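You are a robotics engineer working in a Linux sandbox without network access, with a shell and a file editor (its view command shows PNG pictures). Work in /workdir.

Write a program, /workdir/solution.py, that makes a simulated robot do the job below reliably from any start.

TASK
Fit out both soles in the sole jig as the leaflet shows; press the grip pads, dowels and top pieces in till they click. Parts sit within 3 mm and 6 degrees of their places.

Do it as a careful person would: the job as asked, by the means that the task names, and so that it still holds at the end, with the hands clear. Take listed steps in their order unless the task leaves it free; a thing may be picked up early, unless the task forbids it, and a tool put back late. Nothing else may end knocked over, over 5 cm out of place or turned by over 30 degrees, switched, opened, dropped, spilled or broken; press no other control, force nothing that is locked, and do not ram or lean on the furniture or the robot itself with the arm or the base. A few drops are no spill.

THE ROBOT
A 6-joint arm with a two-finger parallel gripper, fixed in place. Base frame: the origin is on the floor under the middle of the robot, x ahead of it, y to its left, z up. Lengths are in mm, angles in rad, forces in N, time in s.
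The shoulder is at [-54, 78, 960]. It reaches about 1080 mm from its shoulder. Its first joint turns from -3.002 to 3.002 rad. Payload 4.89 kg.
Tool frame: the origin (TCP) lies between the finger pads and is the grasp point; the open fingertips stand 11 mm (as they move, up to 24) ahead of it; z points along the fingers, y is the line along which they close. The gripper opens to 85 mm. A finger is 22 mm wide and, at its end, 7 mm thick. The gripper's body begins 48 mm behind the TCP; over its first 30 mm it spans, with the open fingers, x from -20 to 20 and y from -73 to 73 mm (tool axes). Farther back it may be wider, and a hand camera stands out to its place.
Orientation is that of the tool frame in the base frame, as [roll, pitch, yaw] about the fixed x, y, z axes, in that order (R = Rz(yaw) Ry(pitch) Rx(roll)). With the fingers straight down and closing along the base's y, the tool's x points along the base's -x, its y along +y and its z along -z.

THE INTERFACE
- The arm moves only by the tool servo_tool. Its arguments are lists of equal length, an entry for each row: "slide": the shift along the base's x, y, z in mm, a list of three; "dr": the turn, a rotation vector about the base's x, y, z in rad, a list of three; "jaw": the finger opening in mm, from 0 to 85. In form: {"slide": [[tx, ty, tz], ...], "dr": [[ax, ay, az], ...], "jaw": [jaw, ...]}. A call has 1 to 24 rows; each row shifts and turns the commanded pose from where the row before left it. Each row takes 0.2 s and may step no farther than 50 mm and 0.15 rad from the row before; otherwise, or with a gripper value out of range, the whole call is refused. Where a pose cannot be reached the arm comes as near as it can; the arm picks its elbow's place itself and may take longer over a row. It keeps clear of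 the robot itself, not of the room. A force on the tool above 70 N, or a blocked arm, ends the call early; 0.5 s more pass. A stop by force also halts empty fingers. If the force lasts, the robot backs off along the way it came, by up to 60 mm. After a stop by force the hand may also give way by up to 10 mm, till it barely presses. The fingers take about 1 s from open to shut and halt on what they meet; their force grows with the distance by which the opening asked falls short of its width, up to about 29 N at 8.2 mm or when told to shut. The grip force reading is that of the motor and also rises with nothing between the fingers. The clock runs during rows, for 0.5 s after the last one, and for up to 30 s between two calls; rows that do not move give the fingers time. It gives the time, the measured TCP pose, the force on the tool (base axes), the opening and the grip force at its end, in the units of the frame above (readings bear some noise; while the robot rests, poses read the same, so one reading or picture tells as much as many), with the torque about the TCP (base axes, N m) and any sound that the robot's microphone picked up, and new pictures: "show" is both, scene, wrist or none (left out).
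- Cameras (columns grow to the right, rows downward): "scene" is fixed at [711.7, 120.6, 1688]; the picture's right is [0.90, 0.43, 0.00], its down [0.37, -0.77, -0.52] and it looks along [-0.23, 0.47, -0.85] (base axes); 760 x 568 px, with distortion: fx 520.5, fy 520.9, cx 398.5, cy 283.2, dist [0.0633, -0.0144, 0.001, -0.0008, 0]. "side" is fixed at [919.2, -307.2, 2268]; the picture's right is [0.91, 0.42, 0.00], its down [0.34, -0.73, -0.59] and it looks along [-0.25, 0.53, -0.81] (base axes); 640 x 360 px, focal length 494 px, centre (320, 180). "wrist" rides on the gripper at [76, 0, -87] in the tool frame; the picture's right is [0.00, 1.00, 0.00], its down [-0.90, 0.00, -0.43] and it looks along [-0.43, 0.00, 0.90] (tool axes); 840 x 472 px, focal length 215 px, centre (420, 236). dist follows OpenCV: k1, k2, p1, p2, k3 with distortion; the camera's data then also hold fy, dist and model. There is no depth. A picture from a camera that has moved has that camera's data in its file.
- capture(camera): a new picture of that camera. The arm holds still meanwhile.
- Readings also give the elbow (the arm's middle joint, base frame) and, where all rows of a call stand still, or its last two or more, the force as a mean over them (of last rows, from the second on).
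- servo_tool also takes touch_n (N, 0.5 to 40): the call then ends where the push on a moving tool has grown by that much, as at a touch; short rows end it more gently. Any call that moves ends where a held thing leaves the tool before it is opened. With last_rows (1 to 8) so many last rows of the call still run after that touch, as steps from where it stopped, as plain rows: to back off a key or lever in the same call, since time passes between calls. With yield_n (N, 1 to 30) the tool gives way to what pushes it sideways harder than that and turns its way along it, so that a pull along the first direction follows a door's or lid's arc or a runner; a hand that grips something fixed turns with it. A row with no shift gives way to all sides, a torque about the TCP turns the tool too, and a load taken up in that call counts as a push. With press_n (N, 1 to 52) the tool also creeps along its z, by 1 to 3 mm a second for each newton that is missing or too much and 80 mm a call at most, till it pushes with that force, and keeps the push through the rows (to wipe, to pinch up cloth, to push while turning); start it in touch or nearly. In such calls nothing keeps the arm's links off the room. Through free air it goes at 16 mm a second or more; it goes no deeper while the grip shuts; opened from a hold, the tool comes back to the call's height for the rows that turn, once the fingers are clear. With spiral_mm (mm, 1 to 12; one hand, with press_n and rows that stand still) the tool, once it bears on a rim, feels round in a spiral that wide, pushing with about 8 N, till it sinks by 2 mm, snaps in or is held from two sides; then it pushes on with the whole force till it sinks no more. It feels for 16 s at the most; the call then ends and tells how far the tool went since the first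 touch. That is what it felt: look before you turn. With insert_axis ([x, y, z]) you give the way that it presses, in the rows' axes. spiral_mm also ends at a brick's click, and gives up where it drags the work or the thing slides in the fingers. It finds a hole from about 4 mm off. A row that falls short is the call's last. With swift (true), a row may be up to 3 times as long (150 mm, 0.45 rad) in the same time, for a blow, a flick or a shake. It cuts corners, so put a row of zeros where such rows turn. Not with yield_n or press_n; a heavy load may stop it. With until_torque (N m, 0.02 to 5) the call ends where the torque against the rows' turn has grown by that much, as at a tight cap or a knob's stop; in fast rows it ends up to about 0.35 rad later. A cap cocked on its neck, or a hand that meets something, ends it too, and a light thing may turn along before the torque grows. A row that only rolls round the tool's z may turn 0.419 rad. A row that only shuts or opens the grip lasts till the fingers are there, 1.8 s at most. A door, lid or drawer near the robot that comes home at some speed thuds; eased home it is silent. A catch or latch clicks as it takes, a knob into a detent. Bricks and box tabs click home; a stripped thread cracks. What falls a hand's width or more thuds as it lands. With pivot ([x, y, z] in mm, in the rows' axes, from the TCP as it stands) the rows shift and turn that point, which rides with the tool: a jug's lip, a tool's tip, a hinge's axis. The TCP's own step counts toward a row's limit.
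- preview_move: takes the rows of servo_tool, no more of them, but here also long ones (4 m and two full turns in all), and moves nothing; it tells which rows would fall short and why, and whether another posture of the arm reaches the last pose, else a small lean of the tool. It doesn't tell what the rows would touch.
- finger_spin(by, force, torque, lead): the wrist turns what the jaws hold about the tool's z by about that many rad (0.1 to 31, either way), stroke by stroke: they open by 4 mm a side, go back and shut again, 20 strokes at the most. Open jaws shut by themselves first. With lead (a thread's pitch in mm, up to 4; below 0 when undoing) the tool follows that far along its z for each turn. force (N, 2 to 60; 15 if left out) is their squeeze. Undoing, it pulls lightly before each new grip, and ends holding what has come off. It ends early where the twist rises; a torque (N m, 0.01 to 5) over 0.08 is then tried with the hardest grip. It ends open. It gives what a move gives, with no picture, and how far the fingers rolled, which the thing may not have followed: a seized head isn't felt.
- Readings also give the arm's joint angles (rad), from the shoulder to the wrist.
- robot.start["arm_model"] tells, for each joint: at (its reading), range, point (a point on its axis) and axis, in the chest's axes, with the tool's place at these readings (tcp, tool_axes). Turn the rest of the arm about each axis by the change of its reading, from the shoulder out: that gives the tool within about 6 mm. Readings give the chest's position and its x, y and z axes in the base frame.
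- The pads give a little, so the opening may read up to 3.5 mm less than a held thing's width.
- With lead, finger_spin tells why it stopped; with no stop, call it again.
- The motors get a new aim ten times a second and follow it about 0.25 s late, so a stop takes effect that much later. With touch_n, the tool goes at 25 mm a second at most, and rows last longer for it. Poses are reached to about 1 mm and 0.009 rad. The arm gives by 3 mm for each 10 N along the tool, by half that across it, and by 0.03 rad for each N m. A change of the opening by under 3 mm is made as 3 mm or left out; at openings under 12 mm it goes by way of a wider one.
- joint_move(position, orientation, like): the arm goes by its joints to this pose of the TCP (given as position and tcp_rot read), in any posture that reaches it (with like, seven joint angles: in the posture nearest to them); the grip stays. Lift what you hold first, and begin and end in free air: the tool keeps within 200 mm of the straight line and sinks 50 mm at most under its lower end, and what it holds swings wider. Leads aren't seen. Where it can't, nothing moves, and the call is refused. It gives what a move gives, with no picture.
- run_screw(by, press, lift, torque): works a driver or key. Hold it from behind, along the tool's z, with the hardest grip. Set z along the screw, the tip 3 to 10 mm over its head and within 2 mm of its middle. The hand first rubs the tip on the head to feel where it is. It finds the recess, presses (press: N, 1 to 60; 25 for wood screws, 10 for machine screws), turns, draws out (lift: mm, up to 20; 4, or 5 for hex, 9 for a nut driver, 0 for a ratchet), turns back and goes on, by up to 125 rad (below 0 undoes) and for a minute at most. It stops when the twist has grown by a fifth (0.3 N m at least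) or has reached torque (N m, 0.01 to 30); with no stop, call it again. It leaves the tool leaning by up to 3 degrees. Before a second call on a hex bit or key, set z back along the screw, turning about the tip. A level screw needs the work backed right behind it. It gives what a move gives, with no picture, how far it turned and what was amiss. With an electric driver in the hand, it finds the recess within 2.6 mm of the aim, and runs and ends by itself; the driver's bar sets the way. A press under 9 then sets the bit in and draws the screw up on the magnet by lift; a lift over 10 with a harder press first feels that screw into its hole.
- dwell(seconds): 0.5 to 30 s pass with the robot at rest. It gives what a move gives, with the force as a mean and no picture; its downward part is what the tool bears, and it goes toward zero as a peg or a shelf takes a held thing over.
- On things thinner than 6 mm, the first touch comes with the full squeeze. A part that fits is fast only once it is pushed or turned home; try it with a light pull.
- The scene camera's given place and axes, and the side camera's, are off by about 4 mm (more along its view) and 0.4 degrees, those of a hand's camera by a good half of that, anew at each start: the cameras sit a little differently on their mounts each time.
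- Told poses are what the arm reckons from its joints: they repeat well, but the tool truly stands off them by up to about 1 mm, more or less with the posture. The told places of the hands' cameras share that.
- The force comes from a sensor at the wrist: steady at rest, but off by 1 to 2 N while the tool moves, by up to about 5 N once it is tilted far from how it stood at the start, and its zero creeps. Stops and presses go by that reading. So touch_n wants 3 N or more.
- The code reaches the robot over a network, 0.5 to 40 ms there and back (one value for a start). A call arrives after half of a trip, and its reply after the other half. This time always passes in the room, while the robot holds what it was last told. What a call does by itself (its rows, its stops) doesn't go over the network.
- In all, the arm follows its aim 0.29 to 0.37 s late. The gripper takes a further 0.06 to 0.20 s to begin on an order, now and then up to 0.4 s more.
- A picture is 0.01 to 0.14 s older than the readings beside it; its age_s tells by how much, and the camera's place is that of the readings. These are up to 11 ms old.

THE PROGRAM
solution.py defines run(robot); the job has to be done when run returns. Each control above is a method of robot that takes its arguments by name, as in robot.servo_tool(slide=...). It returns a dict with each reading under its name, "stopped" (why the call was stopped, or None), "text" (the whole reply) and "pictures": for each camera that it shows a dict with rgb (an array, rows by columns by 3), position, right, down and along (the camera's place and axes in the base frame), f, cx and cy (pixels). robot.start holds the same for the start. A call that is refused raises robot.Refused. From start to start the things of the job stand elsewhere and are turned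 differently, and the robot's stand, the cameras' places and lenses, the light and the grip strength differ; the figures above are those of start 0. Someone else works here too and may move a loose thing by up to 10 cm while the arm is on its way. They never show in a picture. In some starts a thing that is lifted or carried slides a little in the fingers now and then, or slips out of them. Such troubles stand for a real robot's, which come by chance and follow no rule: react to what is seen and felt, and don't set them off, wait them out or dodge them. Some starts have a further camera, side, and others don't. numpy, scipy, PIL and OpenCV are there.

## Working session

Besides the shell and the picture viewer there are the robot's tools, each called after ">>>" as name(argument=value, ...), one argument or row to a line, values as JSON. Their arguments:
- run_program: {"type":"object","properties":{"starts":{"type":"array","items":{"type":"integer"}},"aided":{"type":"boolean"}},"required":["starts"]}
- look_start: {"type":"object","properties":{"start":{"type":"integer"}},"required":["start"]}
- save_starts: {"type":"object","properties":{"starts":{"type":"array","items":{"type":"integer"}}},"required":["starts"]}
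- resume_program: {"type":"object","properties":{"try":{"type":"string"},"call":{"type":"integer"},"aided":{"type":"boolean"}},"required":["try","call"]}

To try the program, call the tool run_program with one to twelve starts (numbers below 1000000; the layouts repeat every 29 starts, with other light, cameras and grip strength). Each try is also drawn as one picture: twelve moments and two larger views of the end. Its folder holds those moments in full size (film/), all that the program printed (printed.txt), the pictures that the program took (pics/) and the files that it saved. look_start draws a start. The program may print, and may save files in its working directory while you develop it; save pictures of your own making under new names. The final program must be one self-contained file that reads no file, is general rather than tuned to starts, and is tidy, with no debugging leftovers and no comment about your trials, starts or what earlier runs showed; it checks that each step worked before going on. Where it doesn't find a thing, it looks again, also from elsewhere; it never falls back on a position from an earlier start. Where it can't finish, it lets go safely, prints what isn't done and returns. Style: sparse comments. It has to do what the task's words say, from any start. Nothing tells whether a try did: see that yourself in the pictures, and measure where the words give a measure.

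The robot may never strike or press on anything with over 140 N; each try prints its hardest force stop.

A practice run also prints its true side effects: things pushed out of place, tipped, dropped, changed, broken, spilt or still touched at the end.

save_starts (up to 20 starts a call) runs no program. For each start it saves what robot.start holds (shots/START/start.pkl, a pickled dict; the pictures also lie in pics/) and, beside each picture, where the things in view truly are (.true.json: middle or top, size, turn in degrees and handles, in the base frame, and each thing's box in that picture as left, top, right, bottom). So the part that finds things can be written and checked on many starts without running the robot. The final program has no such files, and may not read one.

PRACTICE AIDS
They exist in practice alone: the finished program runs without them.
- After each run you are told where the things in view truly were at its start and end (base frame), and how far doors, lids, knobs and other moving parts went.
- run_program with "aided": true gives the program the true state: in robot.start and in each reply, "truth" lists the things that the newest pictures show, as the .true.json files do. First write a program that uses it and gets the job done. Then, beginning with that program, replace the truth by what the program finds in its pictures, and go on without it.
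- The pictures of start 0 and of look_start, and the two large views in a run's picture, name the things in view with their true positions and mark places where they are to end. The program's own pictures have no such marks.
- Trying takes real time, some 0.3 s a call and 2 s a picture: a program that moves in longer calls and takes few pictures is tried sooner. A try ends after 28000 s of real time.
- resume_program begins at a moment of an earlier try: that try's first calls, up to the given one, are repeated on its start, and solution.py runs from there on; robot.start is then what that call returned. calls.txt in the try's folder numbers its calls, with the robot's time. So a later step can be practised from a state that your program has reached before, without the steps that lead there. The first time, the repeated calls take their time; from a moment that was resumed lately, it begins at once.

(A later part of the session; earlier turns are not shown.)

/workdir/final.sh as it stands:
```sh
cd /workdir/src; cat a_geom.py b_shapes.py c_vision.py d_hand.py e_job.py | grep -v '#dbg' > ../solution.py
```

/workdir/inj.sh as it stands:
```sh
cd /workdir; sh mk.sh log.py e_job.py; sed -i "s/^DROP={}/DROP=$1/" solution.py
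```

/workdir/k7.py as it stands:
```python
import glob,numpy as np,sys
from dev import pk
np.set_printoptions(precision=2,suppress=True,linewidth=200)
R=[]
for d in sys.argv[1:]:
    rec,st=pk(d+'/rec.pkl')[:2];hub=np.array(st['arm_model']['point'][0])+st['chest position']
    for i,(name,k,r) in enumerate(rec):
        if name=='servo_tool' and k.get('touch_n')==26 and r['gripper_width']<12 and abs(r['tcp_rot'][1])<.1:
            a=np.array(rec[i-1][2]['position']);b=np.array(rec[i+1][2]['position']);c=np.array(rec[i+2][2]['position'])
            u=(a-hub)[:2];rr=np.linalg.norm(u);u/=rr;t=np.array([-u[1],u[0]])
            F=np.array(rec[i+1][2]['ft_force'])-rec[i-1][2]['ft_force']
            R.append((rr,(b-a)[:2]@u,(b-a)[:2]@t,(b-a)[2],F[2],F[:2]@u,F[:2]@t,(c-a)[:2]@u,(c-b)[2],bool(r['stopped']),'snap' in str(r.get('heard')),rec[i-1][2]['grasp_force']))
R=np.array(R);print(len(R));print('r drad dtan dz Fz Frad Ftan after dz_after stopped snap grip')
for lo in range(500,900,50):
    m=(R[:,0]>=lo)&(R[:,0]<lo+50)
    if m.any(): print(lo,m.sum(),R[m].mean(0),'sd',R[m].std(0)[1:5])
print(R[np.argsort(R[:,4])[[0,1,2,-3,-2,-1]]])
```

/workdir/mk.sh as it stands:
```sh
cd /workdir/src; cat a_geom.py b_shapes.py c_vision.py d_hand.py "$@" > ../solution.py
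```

>>> run_program(
  starts=[62,63,54,59],
  aided=true,
)

```text
start 62: the program ran to its end; ended at 484 s after 353 calls; force stops 0; side effects: none; picture: runs/041_start62/film.png
truly, at the start (base frame, mm): left sole middle [204.0, 802.0, 767.0], turned 42.0 degrees; dark heel lift middle [541.0, 319.0, 763.0], turned 47.0 degrees; pale heel lift middle [418.0, 323.0, 763.0], turned 47.0 degrees; tan heel lift middle [597.0, 379.0, 763.0], turned 47.0 degrees; right sole middle [125.0, 889.0, 767.0], turned 42.0 degrees; dark heel lift middle [530.0, 442.0, 763.0], turned 47.0 degrees; pale heel lift middle [608.0, 256.0, 763.0], turned 47.0 degrees; tan heel lift middle [484.0, 259.0, 763.0], turned 47.0 degrees; heel dowel middle [637.0, 315.0, 763.0], turned -43.0 degrees; heel dowel middle [663.0, 342.0, 763.0], turned -43.0 degrees; rubber top piece middle [551.0, 196.0, 764.0], turned 47.0 degrees; grip pad middle [611.0, 481.0, 760.0], turned -43.0 degrees; heel dowel middle [665.0, 288.0, 763.0], turned -43.0 degrees; heel dowel middle [691.0, 316.0, 763.0], turned -43.0 degrees; rubber top piece middle [474.0, 382.0, 764.0], turned 47.0 degrees; grip pad middle [698.0, 398.0, 760.0], turned -43.0 degrees
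truly, at the end (base frame, mm): left sole middle [325.0, 638.0, 767.0], turned 45.0 degrees; dark heel lift middle [355.0, 482.0, 775.0], turned 46.0 degrees; pale heel lift middle [355.0, 481.0, 781.0], turned 46.0 degrees; tan heel lift middle [355.0, 481.0, 787.0], turned 46.0 degrees; right sole middle [419.0, 545.0, 767.0], turned 45.0 degrees; dark heel lift middle [261.0, 574.0, 775.0], turned 45.0 degrees; pale heel lift middle [261.0, 574.0, 781.0], turned 45.0 degrees; tan heel lift middle [261.0, 573.0, 787.0], turned 45.0 degrees; rubber top piece middle [261.0, 574.0, 795.0], turned 45.0 degrees; grip pad middle [458.0, 584.0, 772.0], turned 46.0 degrees; rubber top piece middle [355.0, 481.0, 795.0], turned 45.0 degrees; grip pad middle [364.0, 678.0, 772.0], turned 45.0 degrees; leaflet middle [493.0, 871.0, 873.0], turned -47.0 degrees; heel parts board middle [570.0, 350.0, 750.0], turned -43.0 degrees

start 63: the program ran to its end; ended at 496 s after 354 calls; force stops 0; side effects: none; picture: runs/041_start63/film.png
truly, at the start (base frame, mm): left sole middle [266.0, 807.0, 767.0], turned 37.0 degrees; dark heel lift middle [644.0, 446.0, 763.0], turned 38.0 degrees; pale heel lift middle [522.0, 468.0, 763.0], turned 38.0 degrees; tan heel lift middle [708.0, 496.0, 763.0], turned 38.0 degrees; right sole middle [195.0, 901.0, 767.0], turned 37.0 degrees; dark heel lift middle [652.0, 569.0, 763.0], turned 38.0 degrees; pale heel lift middle [700.0, 373.0, 763.0], turned 38.0 degrees; tan heel lift middle [579.0, 395.0, 763.0], turned 38.0 degrees; heel dowel middle [738.0, 427.0, 763.0], turned -52.0 degrees; heel dowel middle [768.0, 450.0, 763.0], turned -52.0 degrees; rubber top piece middle [635.0, 323.0, 764.0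], turned 38.0 degrees; grip pad middle [738.0, 595.0, 760.0], turned -52.0 degrees; heel dowel middle [761.0, 396.0, 763.0], turned -52.0 degrees; heel dowel middle [791.0, 420.0, 763.0], turned -52.0 degrees; rubber top piece middle [587.0, 518.0, 764.0], turned 38.0 degrees; grip pad middle [812.0, 500.0, 760.0], turned -52.0 degrees
truly, at the end (base frame, mm): left sole middle [432.0, 746.0, 767.0], turned 45.0 degrees; dark heel lift middle [369.0, 682.0, 775.0], turned 45.0 degrees; pale heel lift middle [369.0, 682.0, 781.0], turned 45.0 degrees; tan heel lift middle [460.0, 588.0, 787.0], turned 45.0 degrees; right sole middle [525.0, 651.0, 767.0], turned 45.0 degrees; dark heel lift middle [460.0, 588.0, 775.0], turned 45.0 degrees; pale heel lift middle [459.0, 588.0, 781.0], turned 45.0 degrees; tan heel lift middle [369.0, 681.0, 787.0], turned 44.0 degrees; rubber top piece middle [369.0, 681.0, 795.0], turned 45.0 degrees; grip pad middle [565.0, 689.0, 772.0], turned 45.0 degrees; rubber top piece middle [459.0, 588.0, 795.0], turned 45.0 degrees; grip pad middle [471.0, 786.0, 772.0], turned 45.0 degrees; leaflet middle [647.0, 931.0, 873.0], turned -49.0 degrees; heel parts board middle [677.0, 472.0, 750.0], turned -52.0 degrees; sole rest middle [228.0, 853.0, 751.0], turned -53.0 degrees

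start 54: the program ran to its end; ended at 535 s after 391 calls; force stops 0; side effects: none; picture: runs/041_start54/film.png
truly, at the start (base frame, mm): left sole middle [193.0, 926.0, 767.0], turned 66.0 degrees; dark heel lift middle [546.0, 469.0, 763.0], turned 35.0 degrees; pale heel lift middle [426.0, 497.0, 763.0], turned 35.0 degrees; tan heel lift middle [613.0, 517.0, 763.0], turned 35.0 degrees; right sole middle [85.0, 974.0, 767.0], turned 66.0 degrees; dark heel lift middle [560.0, 592.0, 763.0], turned 35.0 degrees; pale heel lift middle [599.0, 394.0, 763.0], turned 35.0 degrees; tan heel lift middle [479.0, 422.0, 763.0], turned 35.0 degrees; heel dowel middle [640.0, 446.0, 763.0], turned -55.0 degrees; heel dowel middle [671.0, 468.0, 763.0], turned -55.0 degrees; rubber top piece middle [532.0, 347.0, 764.0], turned 35.0 degrees; grip pad middle [647.0, 614.0, 760.0], turned -55.0 degrees; heel dowel middle [662.0, 415.0, 763.0], turned -55.0 degrees; heel dowel middle [693.0, 437.0, 763.0], turned -55.0 degrees; rubber top piece middle [493.0, 545.0, 764.0], turned 35.0 degrees; grip pad middle [716.0, 516.0, 760.0], turned -55.0 degrees
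truly, at the end (base frame, mm): left sole middle [325.0, 780.0, 767.0], turned 44.0 degrees; dark heel lift middle [262.0, 715.0, 775.0], turned 44.0 degrees; pale heel lift middle [354.0, 623.0, 781.0], turned 45.0 degrees; tan heel lift middle [261.0, 715.0, 787.0], turned 44.0 degrees; right sole middle [418.0, 686.0, 767.0], turned 45.0 degrees; dark heel lift middle [353.0, 623.0, 775.0], turned 45.0 degrees; pale heel lift middle [262.0, 716.0, 781.0], turned 44.0 degrees; tan heel lift middle [354.0, 623.0, 787.0], turned 45.0 degrees; rubber top piece middle [353.0, 623.0, 795.0], turned 45.0 degrees; grip pad middle [365.0, 819.0, 772.0], turned 44.0 degrees; rubber top piece middle [262.0, 715.0, 795.0], turned 44.0 degrees; grip pad middle [458.0, 725.0, 772.0], turned 45.0 degrees; leaflet middle [597.0, 954.0, 873.0], turned -39.0 degrees; heel parts board middle [581.0, 494.0, 750.0], turned -55.0 degrees; sole rest middle [138.0, 948.0, 751.0], turned -24.0 degrees
tan lift on the left sole: stopped in row 5: the held thing left the tool; trying again
tan lift on the left sole: the grip missed; trying again

start 59: the program ran to its end; ended at 500 s after 361 calls; force stops 0; side effects: none; picture: runs/041_start59/film.png
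truly, at the start (base frame, mm): left sole middle [246.0, 777.0, 767.0], turned 16.0 degrees; dark heel lift middle [650.0, 378.0, 763.0], turned 42.0 degrees; pale heel lift middle [528.0, 392.0, 763.0], turned 42.0 degrees; tan heel lift middle [711.0, 433.0, 763.0], turned 42.0 degrees; right sole middle [213.0, 890.0, 767.0], turned 16.0 degrees; dark heel lift middle [650.0, 501.0, 763.0], turned 42.0 degrees; pale heel lift middle [711.0, 309.0, 763.0], turned 42.0 degrees; tan heel lift middle [589.0, 323.0, 763.0], turned 42.0 degrees; heel dowel middle [746.0, 365.0, 763.0], turned -48.0 degrees; heel dowel middle [774.0, 391.0, 763.0], turned -48.0 degrees; rubber top piece middle [650.0, 255.0, 764.0], turned 42.0 degrees; grip pad middle [734.0, 533.0, 760.0], turned -48.0 degrees; heel dowel middle [771.0, 337.0, 763.0], turned -48.0 degrees; heel dowel middle [799.0, 362.0, 763.0], turned -48.0 degrees; rubber top piece middle [589.0, 447.0, 764.0], turned 42.0 degrees; grip pad middle [814.0, 444.0, 760.0], turned -48.0 degrees
truly, at the end (base frame, mm): left sole middle [431.0, 673.0, 767.0], turned 45.0 degrees; dark heel lift middle [368.0, 609.0, 775.0], turned 45.0 degrees; pale heel lift middle [461.0, 517.0, 781.0], turned 45.0 degrees; tan heel lift middle [460.0, 516.0, 787.0], turned 45.0 degrees; right sole middle [525.0, 580.0, 767.0], turned 45.0 degrees; dark heel lift middle [461.0, 516.0, 775.0], turned 45.0 degrees; pale heel lift middle [367.0, 608.0, 781.0], turned 45.0 degrees; tan heel lift middle [368.0, 609.0, 787.0], turned 45.0 degrees; rubber top piece middle [368.0, 609.0, 795.0], turned 45.0 degrees; grip pad middle [470.0, 713.0, 772.0], turned 45.0 degrees; rubber top piece middle [460.0, 517.0, 795.0], turned 45.0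 degrees; grip pad middle [565.0, 619.0, 772.0], turned 46.0 degrees; leaflet middle [767.0, 774.0, 873.0], turned -54.0 degrees; heel parts board middle [682.0, 406.0, 750.0], turned -48.0 degrees
```

```bash
cd /workdir; grep -h "plugged.*TRUE" runs/041_*/log.txt | awk '$3>0.8{print $NF}' | sort -n | uniq -c; python3 k7.py runs/041_* | head -7; grep -h -A2 "# again" runs/041_*/log.txt | grep -E "again|# sole" | paste - - | sed -e 's/ *# again //' -e 's/tilt.*\]//' -e 's/, 0.0\]/]/' | awk '{k=$1; a[k]=a[k] " |" $(NF-4) $(NF-3) " " $(NF-1) " " $NF} END{for(k in a) print k, a[k]}' | cut -c1-420
```

```text
      8 0
      6 1
      2 2
16
r drad dtan dz Fz Frad Ftan after dz_after stopped snap grip
550 3 [575.22   0.12   0.05 -10.47  17.83  -0.06  -0.83  -0.37   0.23   0.     1.    30.07] sd [0.28 0.05 0.31 0.37]
600 2 [630.61   0.09   0.02 -10.45  16.95  -0.02   0.41  -0.39   0.15   0.     1.    33.45] sd [0.28 0.43 0.25 0.55]
650 5 [681.3    0.    -0.05  -9.24  17.42  -0.19  -0.43  -0.31   0.06   0.     1.    35.56] sd [0.44 0.32 0.19 1.14]
700 4 [722.94   0.19   0.03  -8.47  18.25  -0.38  -0.75  -0.09   0.07   0.     1.    32.32] sd [0.37 0.21 0.76 0.91]
750 2 [756.63  -0.03   0.22  -8.95  18.    -0.48  -1.01  -0.17   0.15   0.     1.    32.35] sd [0.46 0.11 0.15 0.5 ]
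dark  |[-0.11,0.14] -0.12 1.0 |[-0.2,0.53] 0.08 0.99 |[-0.07,0.29] 0.01 0.99 |[-0.05,0.07] 0.03 0.98 |[0.0,0.08] -0.09 1.0 |[-0.07,0.28] 0.10 0.98 |[0.2,0.13] -0.02 0.98 |[0.11,0.26] 0.02 0.98
dowel  |[0.55,-0.28] -0.05 0.99 |[0.36,0.19] -0.03 0.97 |[-0.12,0.05] -0.09 0.97 |[-0.1,0.47] 0.01 0.97 |[0.26,-0.03] -0.02 0.96 |[-0.12,0.16] 0.01 0.97 |[0.4,-0.1] 0.04 0.97 |[-0.27,0.04] 0.03 0.98 |[0.24,0.04] -0.15 1.0 |[0.2,-0.01] 0.01 0.99 |[0.79,-0.09] 0.03 1.0 |[-0.29,0.15] 0.02 0.99 |[0.53,0.06] 0.03 0.95 |[0.35,0.01] 0.04 0.95 |[0.15,-0.11] 0.03 0.98 |[0.24,-0.12] 0.01 0.98
tan  |[0.09,-0.3] 0.04 0.96 |[0.37,-0.31] 0.03 0.93 |[0.81,0.15] -0.03 0.99 |[0.45,0.04] -0.07 0.98 |[0.31,0.25] -0.05 0.91 |[-0.39,0.22] 0.03 0.92 |[0.74,0.07] 0.04 0.93 |[0.53,-0.1] 0.04 0.92
top  |[1.21,-0.03] -0.04 0.95 |[0.31,0.3] 0.14 0.93 |[0.09,0.16] -0.03 0.97 |[0.21,0.19] 0.02 0.99 |[0.38,-0.16] -0.01 0.93 |[0.15,-0.18] 0.07 0.95 |[0.61,-0.05] -0.02 0.92 |[-0.03,0.07] -0.00 0.95
pale  |[0.82,0.38] 0.05 0.93 |[0.96,0.45] 0.02 0.92 |[0.46,0.35] -0.01 0.96 |[0.51,-0.07] 0.10 0.96 |[0.31,-0.24] -0.09 0.91 |[0.24,0.03] 0.05 0.91 |[0.36,0.16] -0.03 0.92 |[0.18,0.07] 0.09 0.92
grip  |[0.23,0.12] -0.10 0.99 |[0.13,-0.08] 0.24 0.95 |[0.26,-0.2] -0.09 0.96 |[0.15,0.03] -0.05 0.96 |[-0.24,0.24] 0.01 0.98 |[-0.03,0.31] -0.02 0.98 |[0.15,-0.15] 0.02 0.99 |[0.29,0.21] 0.01 0.99 |[-0.08,-0.08] -0.02 0.99
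```

```bash
cd /workdir/src; ls; cat final.sh; cat mk.sh; cat inj.sh; wc -l a*.py b*.py c*.py d*.py e*.py; ls ../runs | tail -5
```

```text
a_geom.py
b_shapes.py
c_vision.py
d_hand.py
e_job.py
e_job_v1.bak
log.py
x1.py
x2.py
x3.py
x4.py
x_base.py
  102 a_geom.py
  149 b_shapes.py
  252 c_vision.py
  159 d_hand.py
  783 e_job.py
 1445 total
040_start57
041_start54
041_start59
041_start62
041_start63cat: final.sh: No such file or directory
cat: mk.sh: No such file or directory
cat: inj.sh: No such file or directory
```

```bash
cd /workdir; ls; cat final.sh; cat mk.sh; cat inj.sh; cat src/a_geom.py src/b_shapes.py
```

```text
an.py
ba.py
blocks.npy
col.py
cs.py
dev.py
ed.py
final.sh
fk.py
h1.py
h2.py
h3.py
h4.py
h5.py
h6.py
h7.py
h8.py
he_cam.npy
he_tcp.npy
inj.sh
j1.py
j2.py
k1.py
k2.py
k3.py
k4.py
k5.py
k6.py
k7.py
lg.sh
mk.sh
mont.py
mv.py
off.py
pics
q.py
q2.py
res.py
runs
sh2.py
sh3.py
sh4.py
sh5.py
shapes.py
shots
sm.py
sm2.sh
sm3.sh
sole.npy
solution.py
src
src_v2
src_v3
st.py
start0
t1.py
tr.py
tt.py
un.py
unused.py
v
cd /workdir/src; cat a_geom.py b_shapes.py c_vision.py d_hand.py e_job.py | grep -v '#dbg' > ../solution.py
cd /workdir/src; cat a_geom.py b_shapes.py c_vision.py d_hand.py "$@" > ../solution.py
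cd /workdir; sh mk.sh log.py e_job.py; sed -i "s/^DROP={}/DROP=$1/" solution.py
"""Fit out two shoe soles in the sole jig: soles, grip pads, dowels, three heel lifts, top pieces.

Poses are 4x4 matrices in the base frame (mm). A part's frame lies in the middle of its
top face, x towards the toe. The jig's frame lies on top of its blue rests.
"""
import collections
import contextlib
import copy
import functools
import itertools

import cv2
import numpy as np
from scipy.interpolate import PchipInterpolator
from scipy.spatial.transform import Rotation as Rot

UP = np.array([0.0, 0.0, 1.0])


class Trouble(Exception):
    """A step did not work and may be tried again."""


class Awkward(Trouble):
    """The part in the fingers has to be laid in the open, with the hand so turned and leant, and taken anew."""

    def __init__(self, reason, turn=0.0, pitch=0.0):
        super().__init__(reason)
        self.turn, self.pitch = turn, pitch


class GiveUp(Exception):
    """The job cannot be finished."""


# ---------------------------------------------------------------- geometry

def pose(p=(0, 0, 0), turn=(0, 0, 0)):
    T = np.eye(4)
    T[:3, :3] = Rot.from_rotvec(turn).as_matrix()
    T[:3, 3] = p
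    return T


def flat(x=0.0, y=0.0, z=0.0, yaw=0.0):
    return pose((x, y, z), (0, 0, yaw))


def apply(T, points):
    return np.asarray(points, float) @ T[:3, :3].T + T[:3, 3]


def inv(T):
    return np.linalg.inv(T)


def yaw_of(T):
    return float(np.arctan2(T[1, 0], T[0, 0]))


def tilt_of(T):
    return float(np.arccos(np.clip(T[2, 2], -1, 1)))


def shifted(T, d):
    return pose(d) @ T


def at_height(T, z):
    return shifted(T, UP * (z - T[2, 3]))


def unit(v):
    return v / np.maximum(np.linalg.norm(v, axis=-1, keepdims=True), 1e-9)


def hand_down(p, yaw, pitch=0.0):
    """Tool pose with the fingers down, leaning by pitch towards yaw, the camera behind them."""
    return flat(*p, yaw) @ pose(turn=(0, np.pi - pitch, 0))


def heading(tool):
    return float(np.arctan2(-tool[0, 1], tool[1, 1]))


def robust_solve(residuals, sigma, scale=0.35):
    """Gauss-Newton with Cauchy weights; sigma is each unknown's prior spread (0: fixed)."""
    sigma = np.asarray(sigma, float)
    free = np.flatnonzero(sigma)
    x = np.zeros(len(sigma))
    r0 = residuals(x)
    steps = np.eye(len(sigma))[free] * 1e-4
    J = np.stack([(residuals(s) - r0) / 1e-4 for s in steps], axis=1)
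    r = r0
    for width in (6, 4, 2, 1.5, 1, 1, 1, 1):
        w = 1 / (1 + (r / (scale * width)) ** 2)
        H = (J.T * w) @ J + np.diag(1 / sigma[free] ** 2)
        x[free] = -np.linalg.solve(H, (J.T * w) @ r0)
        r = r0 + J @ x[free]
    return x, r


# ---------------------------------------------------------------- the parts

def circle(x, y, radius, n=20):
    a = np.arange(n) * 2 * np.pi / n
    return np.c_[x + radius * np.cos(a), y + radius * np.sin(a)]


def box(x, y, length, width):
    return np.array([(-1, -1), (1, -1), (1, 1), (-1, 1)]) * (length / 2, width / 2) + (x, y)


def sole_outline(side):
    x = [-122.5, -122, -120, -115, -110, -100, -90, -80, -70, -60, -50, -40, -30, -20, -10, 0,
         10, 20, 30, 40, 50, 60, 70, 80, 90, 100, 110, 115, 120, 122, 122.8]
    width = [0, 9.5, 20.2, 34.6, 42.7, 51.8, 55.4, 56.6, 57.1, 56.5, 54.7, 52.5, 51.4, 52.4, 56.3,
             61.1, 66.6, 73.5, 79.7, 82.4, 81.7, 79.9, 77.6, 72.3, 64.6, 55, 41.7, 32.5, 19.1, 10, 0]
    s = 0.15 - 122.65 * np.cos(np.linspace(0, np.pi, 90))
    half = PchipInterpolator(x, width)(s) / 2
    swing = side * np.interp(s, [-50, -10, 10, 30, 50, 70, 90, 123], [0, 0.15, 0.42, 0.9, 1.7, 2.85, 4.3, 7.15])
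    return np.vstack([np.c_[s, swing - half], np.c_[s, swing + half][-2:0:-1]])


def heel_outline(inset):
    half = np.array([(32, 28.25), (20, 28.4), (6.5, 27.9), (0.5, 27.6), (-4.4, 27.2), (-9.1, 26.15),
                     (-13.6, 24.35), (-17.8, 22.25), (-21.8, 19.8), (-25.2, 16.6), (-28, 12.9),
                     (-30.2, 8.9), (-31.7, 4.6), (-32, 0)]) * (1 - inset / 32, 1 - inset / 28.4)
    return np.vstack([half, half[-2::-1] * (1, -1)])


def edge_points(polygon, spacing):
    """Points along a counter-clockwise polygon, and their outward normals."""
    sides = np.roll(polygon, -1, axis=0) - polygon
    ends = np.cumsum(np.linalg.norm(sides, axis=1))
    n = int(ends[-1] / spacing)
    s = (np.arange(n) + 0.5) * ends[-1] / n
    i = np.searchsorted(ends, s)
    along = unit(sides[i])
    points = polygon[i] + sides[i] - along * (ends[i] - s)[:, None]
    return points, np.c_[along[:, 1], -along[:, 0]]


RGB, HUE = np.eye(3), np.array([[1.0], [0.0], [-1.0]])


class Shape:
    """A flat part. Its colour is log(red/green), log(blue/green) and log brightness against the bench."""

    channels = RGB

    def __init__(self, name, outlines, thick, colour, holes=(), spacing=2.5, bevel=0.0):
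        self.name, self.outlines, self.thick, self.bevel = name, outlines, thick, bevel
        self.colour, self.holes = np.array(colour), [circle(*h) for h in holes]
        rims = [edge_points(o, spacing) for o in outlines]
        bores = [edge_points(h, 1.2) for h in self.holes]
        points = np.vstack([p for p, _ in rims + bores])
        normals = np.vstack([n for _, n in rims] + [-n for _, n in bores])
        self.points = np.c_[points, np.zeros(len(points))]
        self.normals = np.c_[normals, np.zeros(len(points))]
        self.on_rim = np.arange(len(points)) < sum(len(p) for p, _ in rims)
        self.radius = np.linalg.norm(points, axis=1).max()

    def squeezed(self, axis, width):
        """The shape as it is when rubber is pinched to this width along its x (0) or y (1)."""
        scale = np.ones(2)
        scale[axis] = min(1.0, width / np.ptp(self.outlines[0][:, axis]))
        return Shape(self.name, [self.outlines[0] * scale], self.thick, self.colour, bevel=self.bevel)

    def turned_over(self, T):
        return T @ pose((0, 0, -self.thick), (np.pi, 0, 0))

    def breadth(self, turn, x):
        """Middle and width of what fingers close on, at x along a line so turned from the part's own."""
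        along, across = (self.points @ flat(yaw=turn)[:3, :3])[:, :2].T
        across = across[abs(along - x) < 11]
        return (across.min() + across.max()) / 2, round(np.ptp(across))

    def corners(self):
        top = self.points[self.on_rim]
        return np.vstack([top, top - UP * self.thick])

    def contour(self, view, T, radius, walls):
        """Edge points that can be told apart within radius pixels, and their normals in the picture."""
        normals = self.normals @ T[:3, :3].T
        top = apply(T, self.points)
        uv = view.project(top)
        n = unit(view.project(top + 0.2 * np.cross(T[:3, 2], normals)) - uv)[:, ::-1] * (1, -1)
        wall = abs(((view.project(top - T[:3, 2] * self.thick) - uv) * n).sum(axis=1))
        ray = top - view.camera[:3, 3]
        slant = np.arctan2((ray * normals).sum(axis=1), -ray @ T[:3, 2])[:, None]
        facing = self.on_rim & (slant[:, 0] < 0)
        inset = self.bevel * self.on_rim[:, None] * (self.normals * (1 - np.cos(slant)) + UP * (1 - abs(np.sin(slant))))
        wide = facing & (wall > 3.5) & walls
        use_top = ~facing | (wall < 0.5) | (wide & (radius < 0.6 * wall))
        use_foot = wide | (facing & (radius > 2.5) & walls)
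        return (np.vstack([(self.points - inset)[use_top], self.points[use_foot] - UP * self.thick]),
                np.vstack([n[use_top], n[use_foot]]))


class Peg(Shape):
    """A chamfered dowel, of which length stands out of its hole."""

    def __init__(self, length, channels):
        super().__init__("dowel", [circle(0, 0, 4)], length, (0.27, -0.36, -0.3), spacing=1.0)
        self.channels = channels
        rings = [(2.5, 0), (4, -1.5), (4, -min(length, 27.5))] + [(2.5, -29)] * (length == 29)
        self.skin = np.vstack([np.c_[circle(0, 0, r, 48), np.full(48, z)] for r, z in rings])

    def contour(self, view, T, radius, walls):
        uv = view.project(apply(T, self.skin))
        hull = cv2.convexHull(uv.astype(np.float32), returnPoints=False)[:, 0]
        ends = np.r_[hull, hull[:1]]
        way = np.r_[0, np.cumsum(np.linalg.norm(np.diff(uv[ends], axis=0), axis=1))]
        s = np.arange(0.3, way[-1], 0.7)
        i = np.searchsorted(way, s) - 1
        points = np.stack([np.interp(s, way, c) for c in self.skin[ends].T], axis=1)
        return points, unit(uv[ends[i + 1]] - uv[ends[i]])[:, ::-1] * (1, -1)


HEEL_X, DOWEL_X = -90.5, (-77.5, -103.5)
PAD_X, PAD_Y = 55.7, 2.0
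NEST_Y = 65.1
LEFT, RIGHT = 1, -1


def make_sole(name, side):
    holes = [(x, 0, 4.05) for x in DOWEL_X] + [(PAD_X + d, side * PAD_Y, 3.8) for d in (-22, 22)]
    return Shape(name, [sole_outline(side)], 10, (0.3, -0.37, -0.45), holes, 3.5)


def make_lift(name, inset, colour):
    return Shape(name, [heel_outline(inset)], 6, colour, [(-13, 0, 4.6), (13, 0, 4.6)])


SOLES = {LEFT: make_sole("left sole", LEFT), RIGHT: make_sole("right sole", RIGHT)}
PAD = Shape("grip pad", [circle(0, 0, 1, 64) * (40, 25)], 6, (0.71, -0.05, -0.95), bevel=0.7)
DOWEL, RACKED_DOWEL, HELD_DOWEL = Peg(29, HUE), Peg(21, HUE), Peg(29, RGB)
LYING_DOWEL = Shape("dowel", [box(0, 0, 28, 7)], 8, (0.24, -0.3, -0.5))
END_OF_LYING = pose((14.5, 0, -4), (0, np.pi / 2, 0))
DARK = make_lift("dark lift", 0, (0.26, -0.07, -1.1))
PALE = make_lift("pale lift", 0.45, (0.11, -0.19, -0.15))
TAN = make_lift("tan lift", 0.85, (0.48, -0.46, -0.55))
TOP = Shape("top piece", [heel_outline(1.15)], 9, (0.02, 0.05, -1.4))
JIG = Shape("jig", [box(x, side * y, length, width) for side in (LEFT, RIGHT)
                    for x, y, length, width in ((-87, NEST_Y, 59, 39.8), (55.4, 69.4, 75.2, 46))],
            14, (-0.4, 0.5, -0.8), spacing=4, bevel=2)

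NEST_PINS = [(-128, 0), (-82, 33.3), (-82, -33.3), (13, 39.5), (13, -39.5), (90, 41.5), (90, -33)]
BENCH_Z = 740.0
```

```bash
cd /workdir; cat src/c_vision.py src/d_hand.py
```

```text
# ---------------------------------------------------------------- vision

def tip_reach(opening):
    """How far the fingertips stand ahead of the TCP."""
    return float(np.sqrt(57.15 ** 2 - (opening / 2 - 5.4) ** 2) - 33.25)


def block(xs, ys, zs):
    return np.array([(x, y, z) for x in xs for y in ys for z in zs], float)


def gripper_blocks(opening):
    """Corners of the gripper's convex pieces, in the tool frame."""
    half, tip = opening / 2, tip_reach(opening)
    blocks = [block((-38, 38), (-45, 45), (-60, -70))]
    for s in (1, -1):
        blocks += [block((-11, 11), (s * half, s * (half + 7.5)), (tip, tip - 38)),
                   block((-9, 9), (s * (half + 7), s * (half + 15)), (tip - 14, tip - 40)),
                   np.vstack([block((-19, 19), (s * half, s * (half + 32)), (tip - 38,)),
                              block((-19, 19), (s * 6, s * 75), (-68,))])]
    return blocks


class View:
    """A picture with its camera's pose."""

    def __init__(self, picture, camera=None):
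        self.image = picture["rgb"].astype(np.float32)
        self.focal = np.array([picture["f"], picture.get("fy", picture["f"])])
        self.centre = np.array([picture["cx"], picture["cy"]])
        self.dist = picture.get("dist")
        if camera is None:
            camera = pose(picture["position"])
            camera[:3, :3] = np.c_[picture["right"], picture["down"], picture["along"]]
        self.camera = camera
        self.clear = np.zeros(self.image.shape[:2], np.uint8)
        self.clear[4:-4, 4:-4] = 1

    def project(self, points, camera=None):
        camera = self.camera if camera is None else camera
        q = (points - camera[:3, 3]) @ camera[:3, :3]
        xy = np.clip(q[..., :2] / np.maximum(q[..., 2:], 1.0), -8, 8)
        if self.dist is not None:
            k1, k2, p1, p2, k3 = self.dist
            x, y = xy[..., 0], xy[..., 1]
            r2 = np.minimum(x * x + y * y, 1.5)
            gain = 1 + k1 * r2 + k2 * r2 ** 2 + k3 * r2 ** 3
            xy = np.stack([x * gain + 2 * p1 * x * y + p2 * (r2 + 2 * x * x),
                           y * gain + 2 * p2 * x * y + p1 * (r2 + 2 * y * y)], axis=-1)
        return xy * self.focal + self.centre

    def on_level(self, point, z):
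        """Where the line of sight through a point crosses a height."""
        ray = point - self.camera[:3, 3]
        return point + ray * (z - point[2]) / ray[2]

    def hide(self, points, margin=3):
        hull = cv2.convexHull(np.round(self.project(points)).astype(np.int32))
        cv2.fillConvexPoly(self.clear, hull, 0)
        cv2.polylines(self.clear, [hull], True, 0, 2 * margin)

    def hide_gripper(self, tool, opening):
        for corners in gripper_blocks(opening):
            self.hide(apply(tool, corners), 2)

    def without(self, things):
        """The same view with these (shape, pose) pairs masked out."""
        other = copy.copy(self)
        other.clear = self.clear.copy()
        for shape, T in things:
            other.hide(apply(T, shape.corners()))
        return other

    def sample(self, uv, source=None, mode=cv2.INTER_CUBIC):
        uv = uv.astype(np.float32)
        return cv2.remap(self.image if source is None else source, uv[..., 0], uv[..., 1], mode)

    def sees(self, uv):
        return self.sample(np.atleast_2d(uv).reshape(-1, uv.shape[-2], 2), self.clear,
                           cv2.INTER_NEAREST).reshape(uv.shape[:-1]) > 0

    def plan(self, plane, half, step):
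        """The picture laid on a plane: columns along its x, rows along its y."""
        s = np.arange(-int(half / step), int(half / step) + 1) * step
        x, y = np.meshgrid(s, s)
        uv = self.project(apply(plane, np.stack([x, y, 0 * x], axis=-1)))
        return self.sample(uv, mode=cv2.INTER_LINEAR), self.sees(uv)

    def edges(self, uv, normal, radius, channels):
        """Offset (px) and strength of the best colour edge along each normal."""
        t = np.arange(-radius - 1.5, radius + 1.51, 0.25)
        across = normal[:, ::-1] * (-0.7, 0.7)
        line = uv[:, None] + t[:, None] * normal[:, None]
        profile = sum(self.sample(line + k * across[:, None]) for k in (-1, 0, 1)) @ channels / 3
        slope = np.linalg.norm(profile[:, 4:] - profile[:, :-4], axis=2)
        t = t[2:-2]
        peak = np.zeros(slope.shape, bool)
        peak[:, 1:-1] = (slope[:, 1:-1] >= slope[:, 2:]) & (slope[:, 1:-1] >= slope[:, :-2])
        rated = slope * peak * np.exp(-0.5 * (t / radius) ** 2)
        best = rated.argmax(axis=1)
        strength = (slope * peak)[np.arange(len(uv)), best]
        w = np.maximum(slope - 0.6 * strength[:, None], 0) * (abs(t - t[best, None]) < 1.3)
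        return (w @ t) / np.maximum(w.sum(axis=1), 1e-6), strength


def likeness(rgb, white, colour):
    """From 0 to 1: how well pixels match a part's colour."""
    level = np.log((np.maximum(rgb, 0) + 4) / (white + 4))
    hue = np.stack([level[..., 0] - level[..., 1], level[..., 2] - level[..., 1]], axis=-1)
    size = np.linalg.norm(colour[:2])
    off = hue - colour[:2]
    along = off @ colour[:2] / size
    across = (off ** 2).sum(axis=-1) - along ** 2
    grain = (2.5 / (np.maximum(rgb, 0).mean(axis=-1) + 4)) ** 2
    d2 = along ** 2 / ((0.05 + 0.17 * size) ** 2 + grain) + across / ((0.055 + 0.07 * size) ** 2 + grain)
    d2 += ((level.mean(axis=-1) - colour[2]) / 0.5) ** 2
    return np.exp(-0.25 * d2 ** 2).astype(np.float32)


def stencil(shape, yaw, step):
    """Kernel that averages over a shape and takes off the average over a band round it."""
    band = max(2, round(5 / step))
    n = int(shape.radius / step) + band + 1
    turn = flat(yaw=yaw)[:2, :2]
    inside = np.zeros((2 * n + 1, 2 * n + 1), np.uint8)

    def fill(polygons, value):
        for polygon in polygons:
            cv2.fillPoly(inside, [np.round((polygon @ turn.T / step + n) * 16).astype(np.int32)], value, shift=4)

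    fill(shape.outlines, 1)
    fill(shape.holes, 0)
    around = cv2.dilate(inside, cv2.getStructuringElement(cv2.MORPH_ELLIPSE, (2 * band + 1,) * 2)) - inside
    weight = 1.8 if shape.radius < 16 else 1.0
    return (inside / inside.sum() - weight * around / around.sum()).astype(np.float32)


def candidates(view, shape, plane, half, step, yaws, rate, count=1):
    """The best matches of a shape on a plane, as (score, pose), best first."""
    rgb, seen = view.plan(plane, half + shape.radius + 6, step)
    rating = np.where(seen, rate(rgb), 0.3).astype(np.float32)
    scores = np.stack([cv2.filter2D(rating, -1, stencil(shape, yaw, step), borderType=cv2.BORDER_REPLICATE)
                       for yaw in yaws])
    best = scores.max(axis=0)
    middle = len(best) // 2
    y, x = (np.indices(best.shape) - middle) * step
    best[np.maximum(abs(x), abs(y)) > half] = -1
    found = []
    for _ in range(count):
        i = np.unravel_index(best.argmax(), best.shape)
        found.append((float(best[i]), plane @ flat(x[i], y[i], 0, yaws[scores[:, i[0], i[1]].argmax()])))
        best[np.hypot(x - x[i], y - y[i]) < max(12, min(shape.radius, 45))] = -1
    return found


def match_edges(view, shape, T, radius, walls=True):
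    """Pair a shape's visible edges with the picture's: points, pixels, pixel normals, number tried."""
    points, n = shape.contour(view, T, radius, walls)
    uv = view.project(apply(T, points))
    seen = view.sees(uv)
    if not seen.any():
        return points[:0], uv[:0], n[:0], 0
    points, uv, n = points[seen], uv[seen], n[seen]
    offset, strength = view.edges(uv, n, radius, shape.channels)
    good = strength > 5
    return points[good], (uv + offset[:, None] * n)[good], n[good], len(uv)


LYING = (20, 20, 0, 0, 0, 0.3)
LEVEL = (20, 20, 10, 0, 0, 0.3)
LOOSE = (20, 20, 10, 0.2, 0.2, 0.3)


def fit(views, shape, T, sigma=LYING, radii=(4, 3, 2, 1.5, 1.5), axes=np.eye(3)):
    """Refine a pose on the pictures' edges. Gives it with the share of edges that agree.

    sigma tells how freely it may shift along and turn about the given axes of its frame.
    """
    share = 0.0
    for radius in radii:
        pairs = [(view, *match_edges(view, shape, T, radius)) for view in views]
        if sum(len(p[1]) for p in pairs) < 8:
            return T, 0.0

        def residuals(x):
            moved = T @ pose(axes @ x[:3], axes @ x[3:])
            return np.concatenate([((view.project(apply(moved, points)) - uv) * n).sum(axis=1)
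                                   for view, points, uv, n, _ in pairs])

        x, r = robust_solve(residuals, sigma)
        T = T @ pose(axes @ x[:3], axes @ x[3:])
        share = np.sum(abs(r) < 0.7) / max(sum(p[-1] for p in pairs), 0.3 * len(shape.points))
    return T, float(share)


def best_fit(views, guesses, sigma, radii=(8, 6, 4, 3, 2, 1.5, 1.5), axes=np.eye(3), possible=lambda T: True):
    """The best of the fits from several (shape, pose) guesses."""
    best = (guesses[0][1], 0.0)
    for shape, guess in guesses:
        T, share = fit(views, shape, guess, sigma, radii, axes)
        if share > best[1] and possible(T):
            best = (T, share)
        if best[1] > 0.93:
            break
    return best


def agreement(found):
    """How well the (score, pose) matches from several views tell of one thing."""
    return sum(score for score, _ in found) - np.std([T[:2, 3] for _, T in found], axis=0).sum() / 20


def triangulate(views, points):
    """Where the lines of sight from each view through its point meet."""
    rays = [unit(p - view.camera[:3, 3]) for view, p in zip(views, points)]
    across = [np.eye(3) - np.outer(ray, ray) for ray in rays]
    return np.linalg.solve(sum(across), sum(a @ p for a, p in zip(across, points)))


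def blueness(rgb):
    red, green, blue = np.moveaxis(np.maximum(rgb, 0) + 4, -1, 0)
    return np.clip(np.minimum((np.log(blue / red) - 0.25) / 0.15, (np.log(blue / green) - 0.13) / 0.1), 0, 1)


def spot_jig(view):
    """Rough pose of the jig anywhere in reach, with its score."""
    plane = flat(0, 0, BENCH_Z + 22)
    _, T = candidates(view, JIG, plane, 1100, 6, np.radians(np.arange(0, 360, 6)), blueness)[0]
    yaws = np.radians(np.r_[-8:9, 172:189])
    return candidates(view, JIG, T, 40, 2, yaws, blueness)[0]


def calibrate(shots, mount, jig):
    """Camera mount and jig pose that explain the rests' edges in all (view, tool pose) shots."""
    share = 0.0
    for radius in (6, 4, 3, 2, 1.5, 1.5):
        pairs = []
        for view, tool in shots:
            view.camera = tool @ mount
            pairs.append((view, tool, *match_edges(view, JIG, jig, radius, walls=False)))

        def residuals(x):
            camera, T = mount @ pose(x[:3], x[3:6]), jig @ flat(x[6], x[7], 0, x[8])
            return np.concatenate([((view.project(apply(T, points), tool @ camera) - uv) * n).sum(axis=1)
                                   for view, tool, points, uv, n, _ in pairs])

        x, r = robust_solve(residuals, (3, 3, 3, 0.005, 0.005, 0.005, 20, 20, 0.2), 0.5)
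        mount, jig = mount @ pose(x[:3], x[3:6]), jig @ flat(x[6], x[7], 0, x[8])
        share = np.sum(abs(r) < 1) / max(sum(p[-1] for p in pairs), 200)
    return mount, jig, share


# ---------------------------------------------------------------- the arm

class Hand:
    """Moves the tool and keeps the latest readings."""

    def __init__(self, robot):
        self.robot = robot
        self.reply = robot.start
        self.jaw = 85.0
        self.clicks = 0
        model = robot.start["arm_model"]
        joints, side = np.array(model["point"]), np.array(model["axis"][1])

        def span(v):
            return np.linalg.norm(v - side * (v @ side))

        self.hub = joints[0] + robot.start["chest position"]
        self.length = span(joints[3] - joints[1]) + span(joints[4] - joints[3])
        self.offset = (joints[6] - joints[0]) @ side
        roll_axis = np.array(model["axis"][6])
        self.nose = (model["tcp"] - joints[5]) @ roll_axis
        self.neck = abs((joints[6] - joints[5]) @ np.array(model["axis"][5]))

    @property
    def tool(self):
        T = pose(self.reply["position"])
        T[:3, :3] = Rot.from_euler("xyz", self.reply["tcp_rot"]).as_matrix()
        return T

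    @property
    def opening(self):
        return self.reply["gripper_width"]

    @property
    def loaded(self):
        return self.jaw == 0 and self.opening > 2 and self.reply["grasp_force"] > 10

    @property
    def force(self):
        return np.array(self.reply["ft_force"], float)

    def arm_plane(self, T):
        """The wrist's place, and the normal of the plane that the arm bends in."""
        wrist = T[:3, 3] - self.nose * T[:3, 2] - self.hub
        angle = np.arctan2(wrist[1], wrist[0]) - np.arcsin(self.offset / np.hypot(*wrist[:2]))
        return wrist, np.array([-np.sin(angle), np.cos(angle), 0])

    def spare_reach(self, T):
        wrist, side = self.arm_plane(T)
        return self.length - np.linalg.norm(wrist - self.neck * unit(np.cross(T[:3, 2], side)) - self.offset * side)

    def within_reach(self, T, spare=6):
        """T, drawn towards the robot as far as is needed."""
        inward = unit((self.hub - T[:3, 3]) * (1, 1, 0))
        for _ in range(200):
            if self.spare_reach(T) >= spare:
                break
            T = shifted(T, 2 * inward)
        return T

    def wrist_turn(self, T):
        """The last joint's angle from the middle of its range."""
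        x, y, _ = self.arm_plane(T)[1] @ T[:3, :3]
        return float(np.arctan2(-x, y))

    def listen(self, reply):
        heard = str(reply.get("heard"))
        self.clicks += ("snap" in heard or "click" in heard) - ("pop" in heard)

    def picture(self, camera):
        reply = self.robot.capture(camera=camera)
        self.listen(reply)
        return reply["pictures"][camera]

    def send(self, rows, **options):
        """Run rows of shift and turn. False if the robot stopped on the way."""
        for i in range(0, len(rows), 24):
            part = np.array(rows[i:i + 24])
            self.reply = self.robot.servo_tool(slide=part[:, :3].tolist(), dr=part[:, 3:].tolist(),
                                               jaw=[min(float(self.jaw), 85.0)] * len(part), show="none", **options)
            self.listen(self.reply)
            if self.reply["stopped"]:
                return False
        return True

    def rest(self, rows=2, **options):
        return self.send([np.zeros(6)] * rows, **options)

    def legs(self, goals):
        """Shift and turn from the tool to the first goal, and on from each goal to the next."""
        return np.array([np.r_[b[:3, 3] - a[:3, 3], Rot.from_matrix(b[:3, :3] @ a[:3, :3].T).as_rotvec()]
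                         for a, b in zip([self.tool, *goals], goals)])

    def go(self, *goals, settle=1):
        """Move through the goals in straight lines."""
        rows = []
        for leg in self.legs(goals):
            n = int(max(np.linalg.norm(leg[:3]) / 45, np.linalg.norm(leg[3:]) / 0.14)) + 1
            rows += [leg / n] * n
        if not self.send(rows + [np.zeros(6)] * settle):
            raise Trouble(self.reply["stopped"].split(";")[0])

    def route(self, goal, height):
        """Poses that lead to the goal by way of at least this height."""
        start = self.tool
        z = max(height, start[2, 3], goal[2, 3])
        way = [at_height(start, z), at_height(goal, z)]
        a, b = self.wrist_turn(start), self.wrist_turn(goal)
        if abs(a - b) > 2:  # keep the last joint off its stops
            middle = (way[0][:3, 3] + way[1][:3, 3]) / 2 + UP * 20
            way.insert(1, hand_down(middle, (a + b) / 2 - self.wrist_turn(hand_down(middle, 0))))
        way = [self.within_reach(T, 2) for T in way]
        if start[2, 3] > z - 2:
            way.pop(0)
        if goal[2, 3] > z - 2:
            way.pop()
        return way + [goal]

    def travel(self, goal, height, settle=2):
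        self.go(*self.route(goal, height), settle=settle)

    def reaches(self, goal, height):
        legs = self.legs(self.route(goal, height))
        reply = self.robot.preview_move(slide=legs[:, :3].tolist(), dr=legs[:, 3:].tolist(), jaw=[85.0] * len(legs))
        return "fall short" not in reply["text"]

    def line_up(self, goal, point=(0, 0, 0)):
        """Take out what is left between a point of the tool and its place at the goal."""
        for _ in range(3):
            error = apply(goal, point) - apply(self.tool, point)
            if np.hypot(*error[:2]) < 0.55 and abs(error[2]) < 0.8:
                break
            if np.linalg.norm(error) > 10:
                raise Trouble("the arm fell short")
            self.send([np.r_[0.8 * error, 0, 0, 0], np.zeros(6)])

    def push(self, shift, force, step=1.5):
        """Shift the tool till it is pushed back with this force. True if it was."""
        n = int(np.linalg.norm(shift) / step) + 1
        return not self.send([np.r_[shift / n, 0, 0, 0]] * n, touch_n=force)

    def outward(self):
        return np.cross(self.arm_plane(self.tool)[1], UP)

    def bear_down(self, depth, force):
        """A firm push straight down, aimed inward by as much as the arm bends outward under it."""
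        return self.push(-(UP + 0.1 * self.outward()) * depth, force)

    def ease(self):
        """Take the load off the tool without moving it."""
        if self.force[2] > 3:
            self.send([np.r_[(UP + 0.1 * self.outward()) * self.force[2] / 2.2, 0, 0, 0]])

    def grip(self, jaw):
        self.jaw = jaw
        self.rest()
        return self.opening
```

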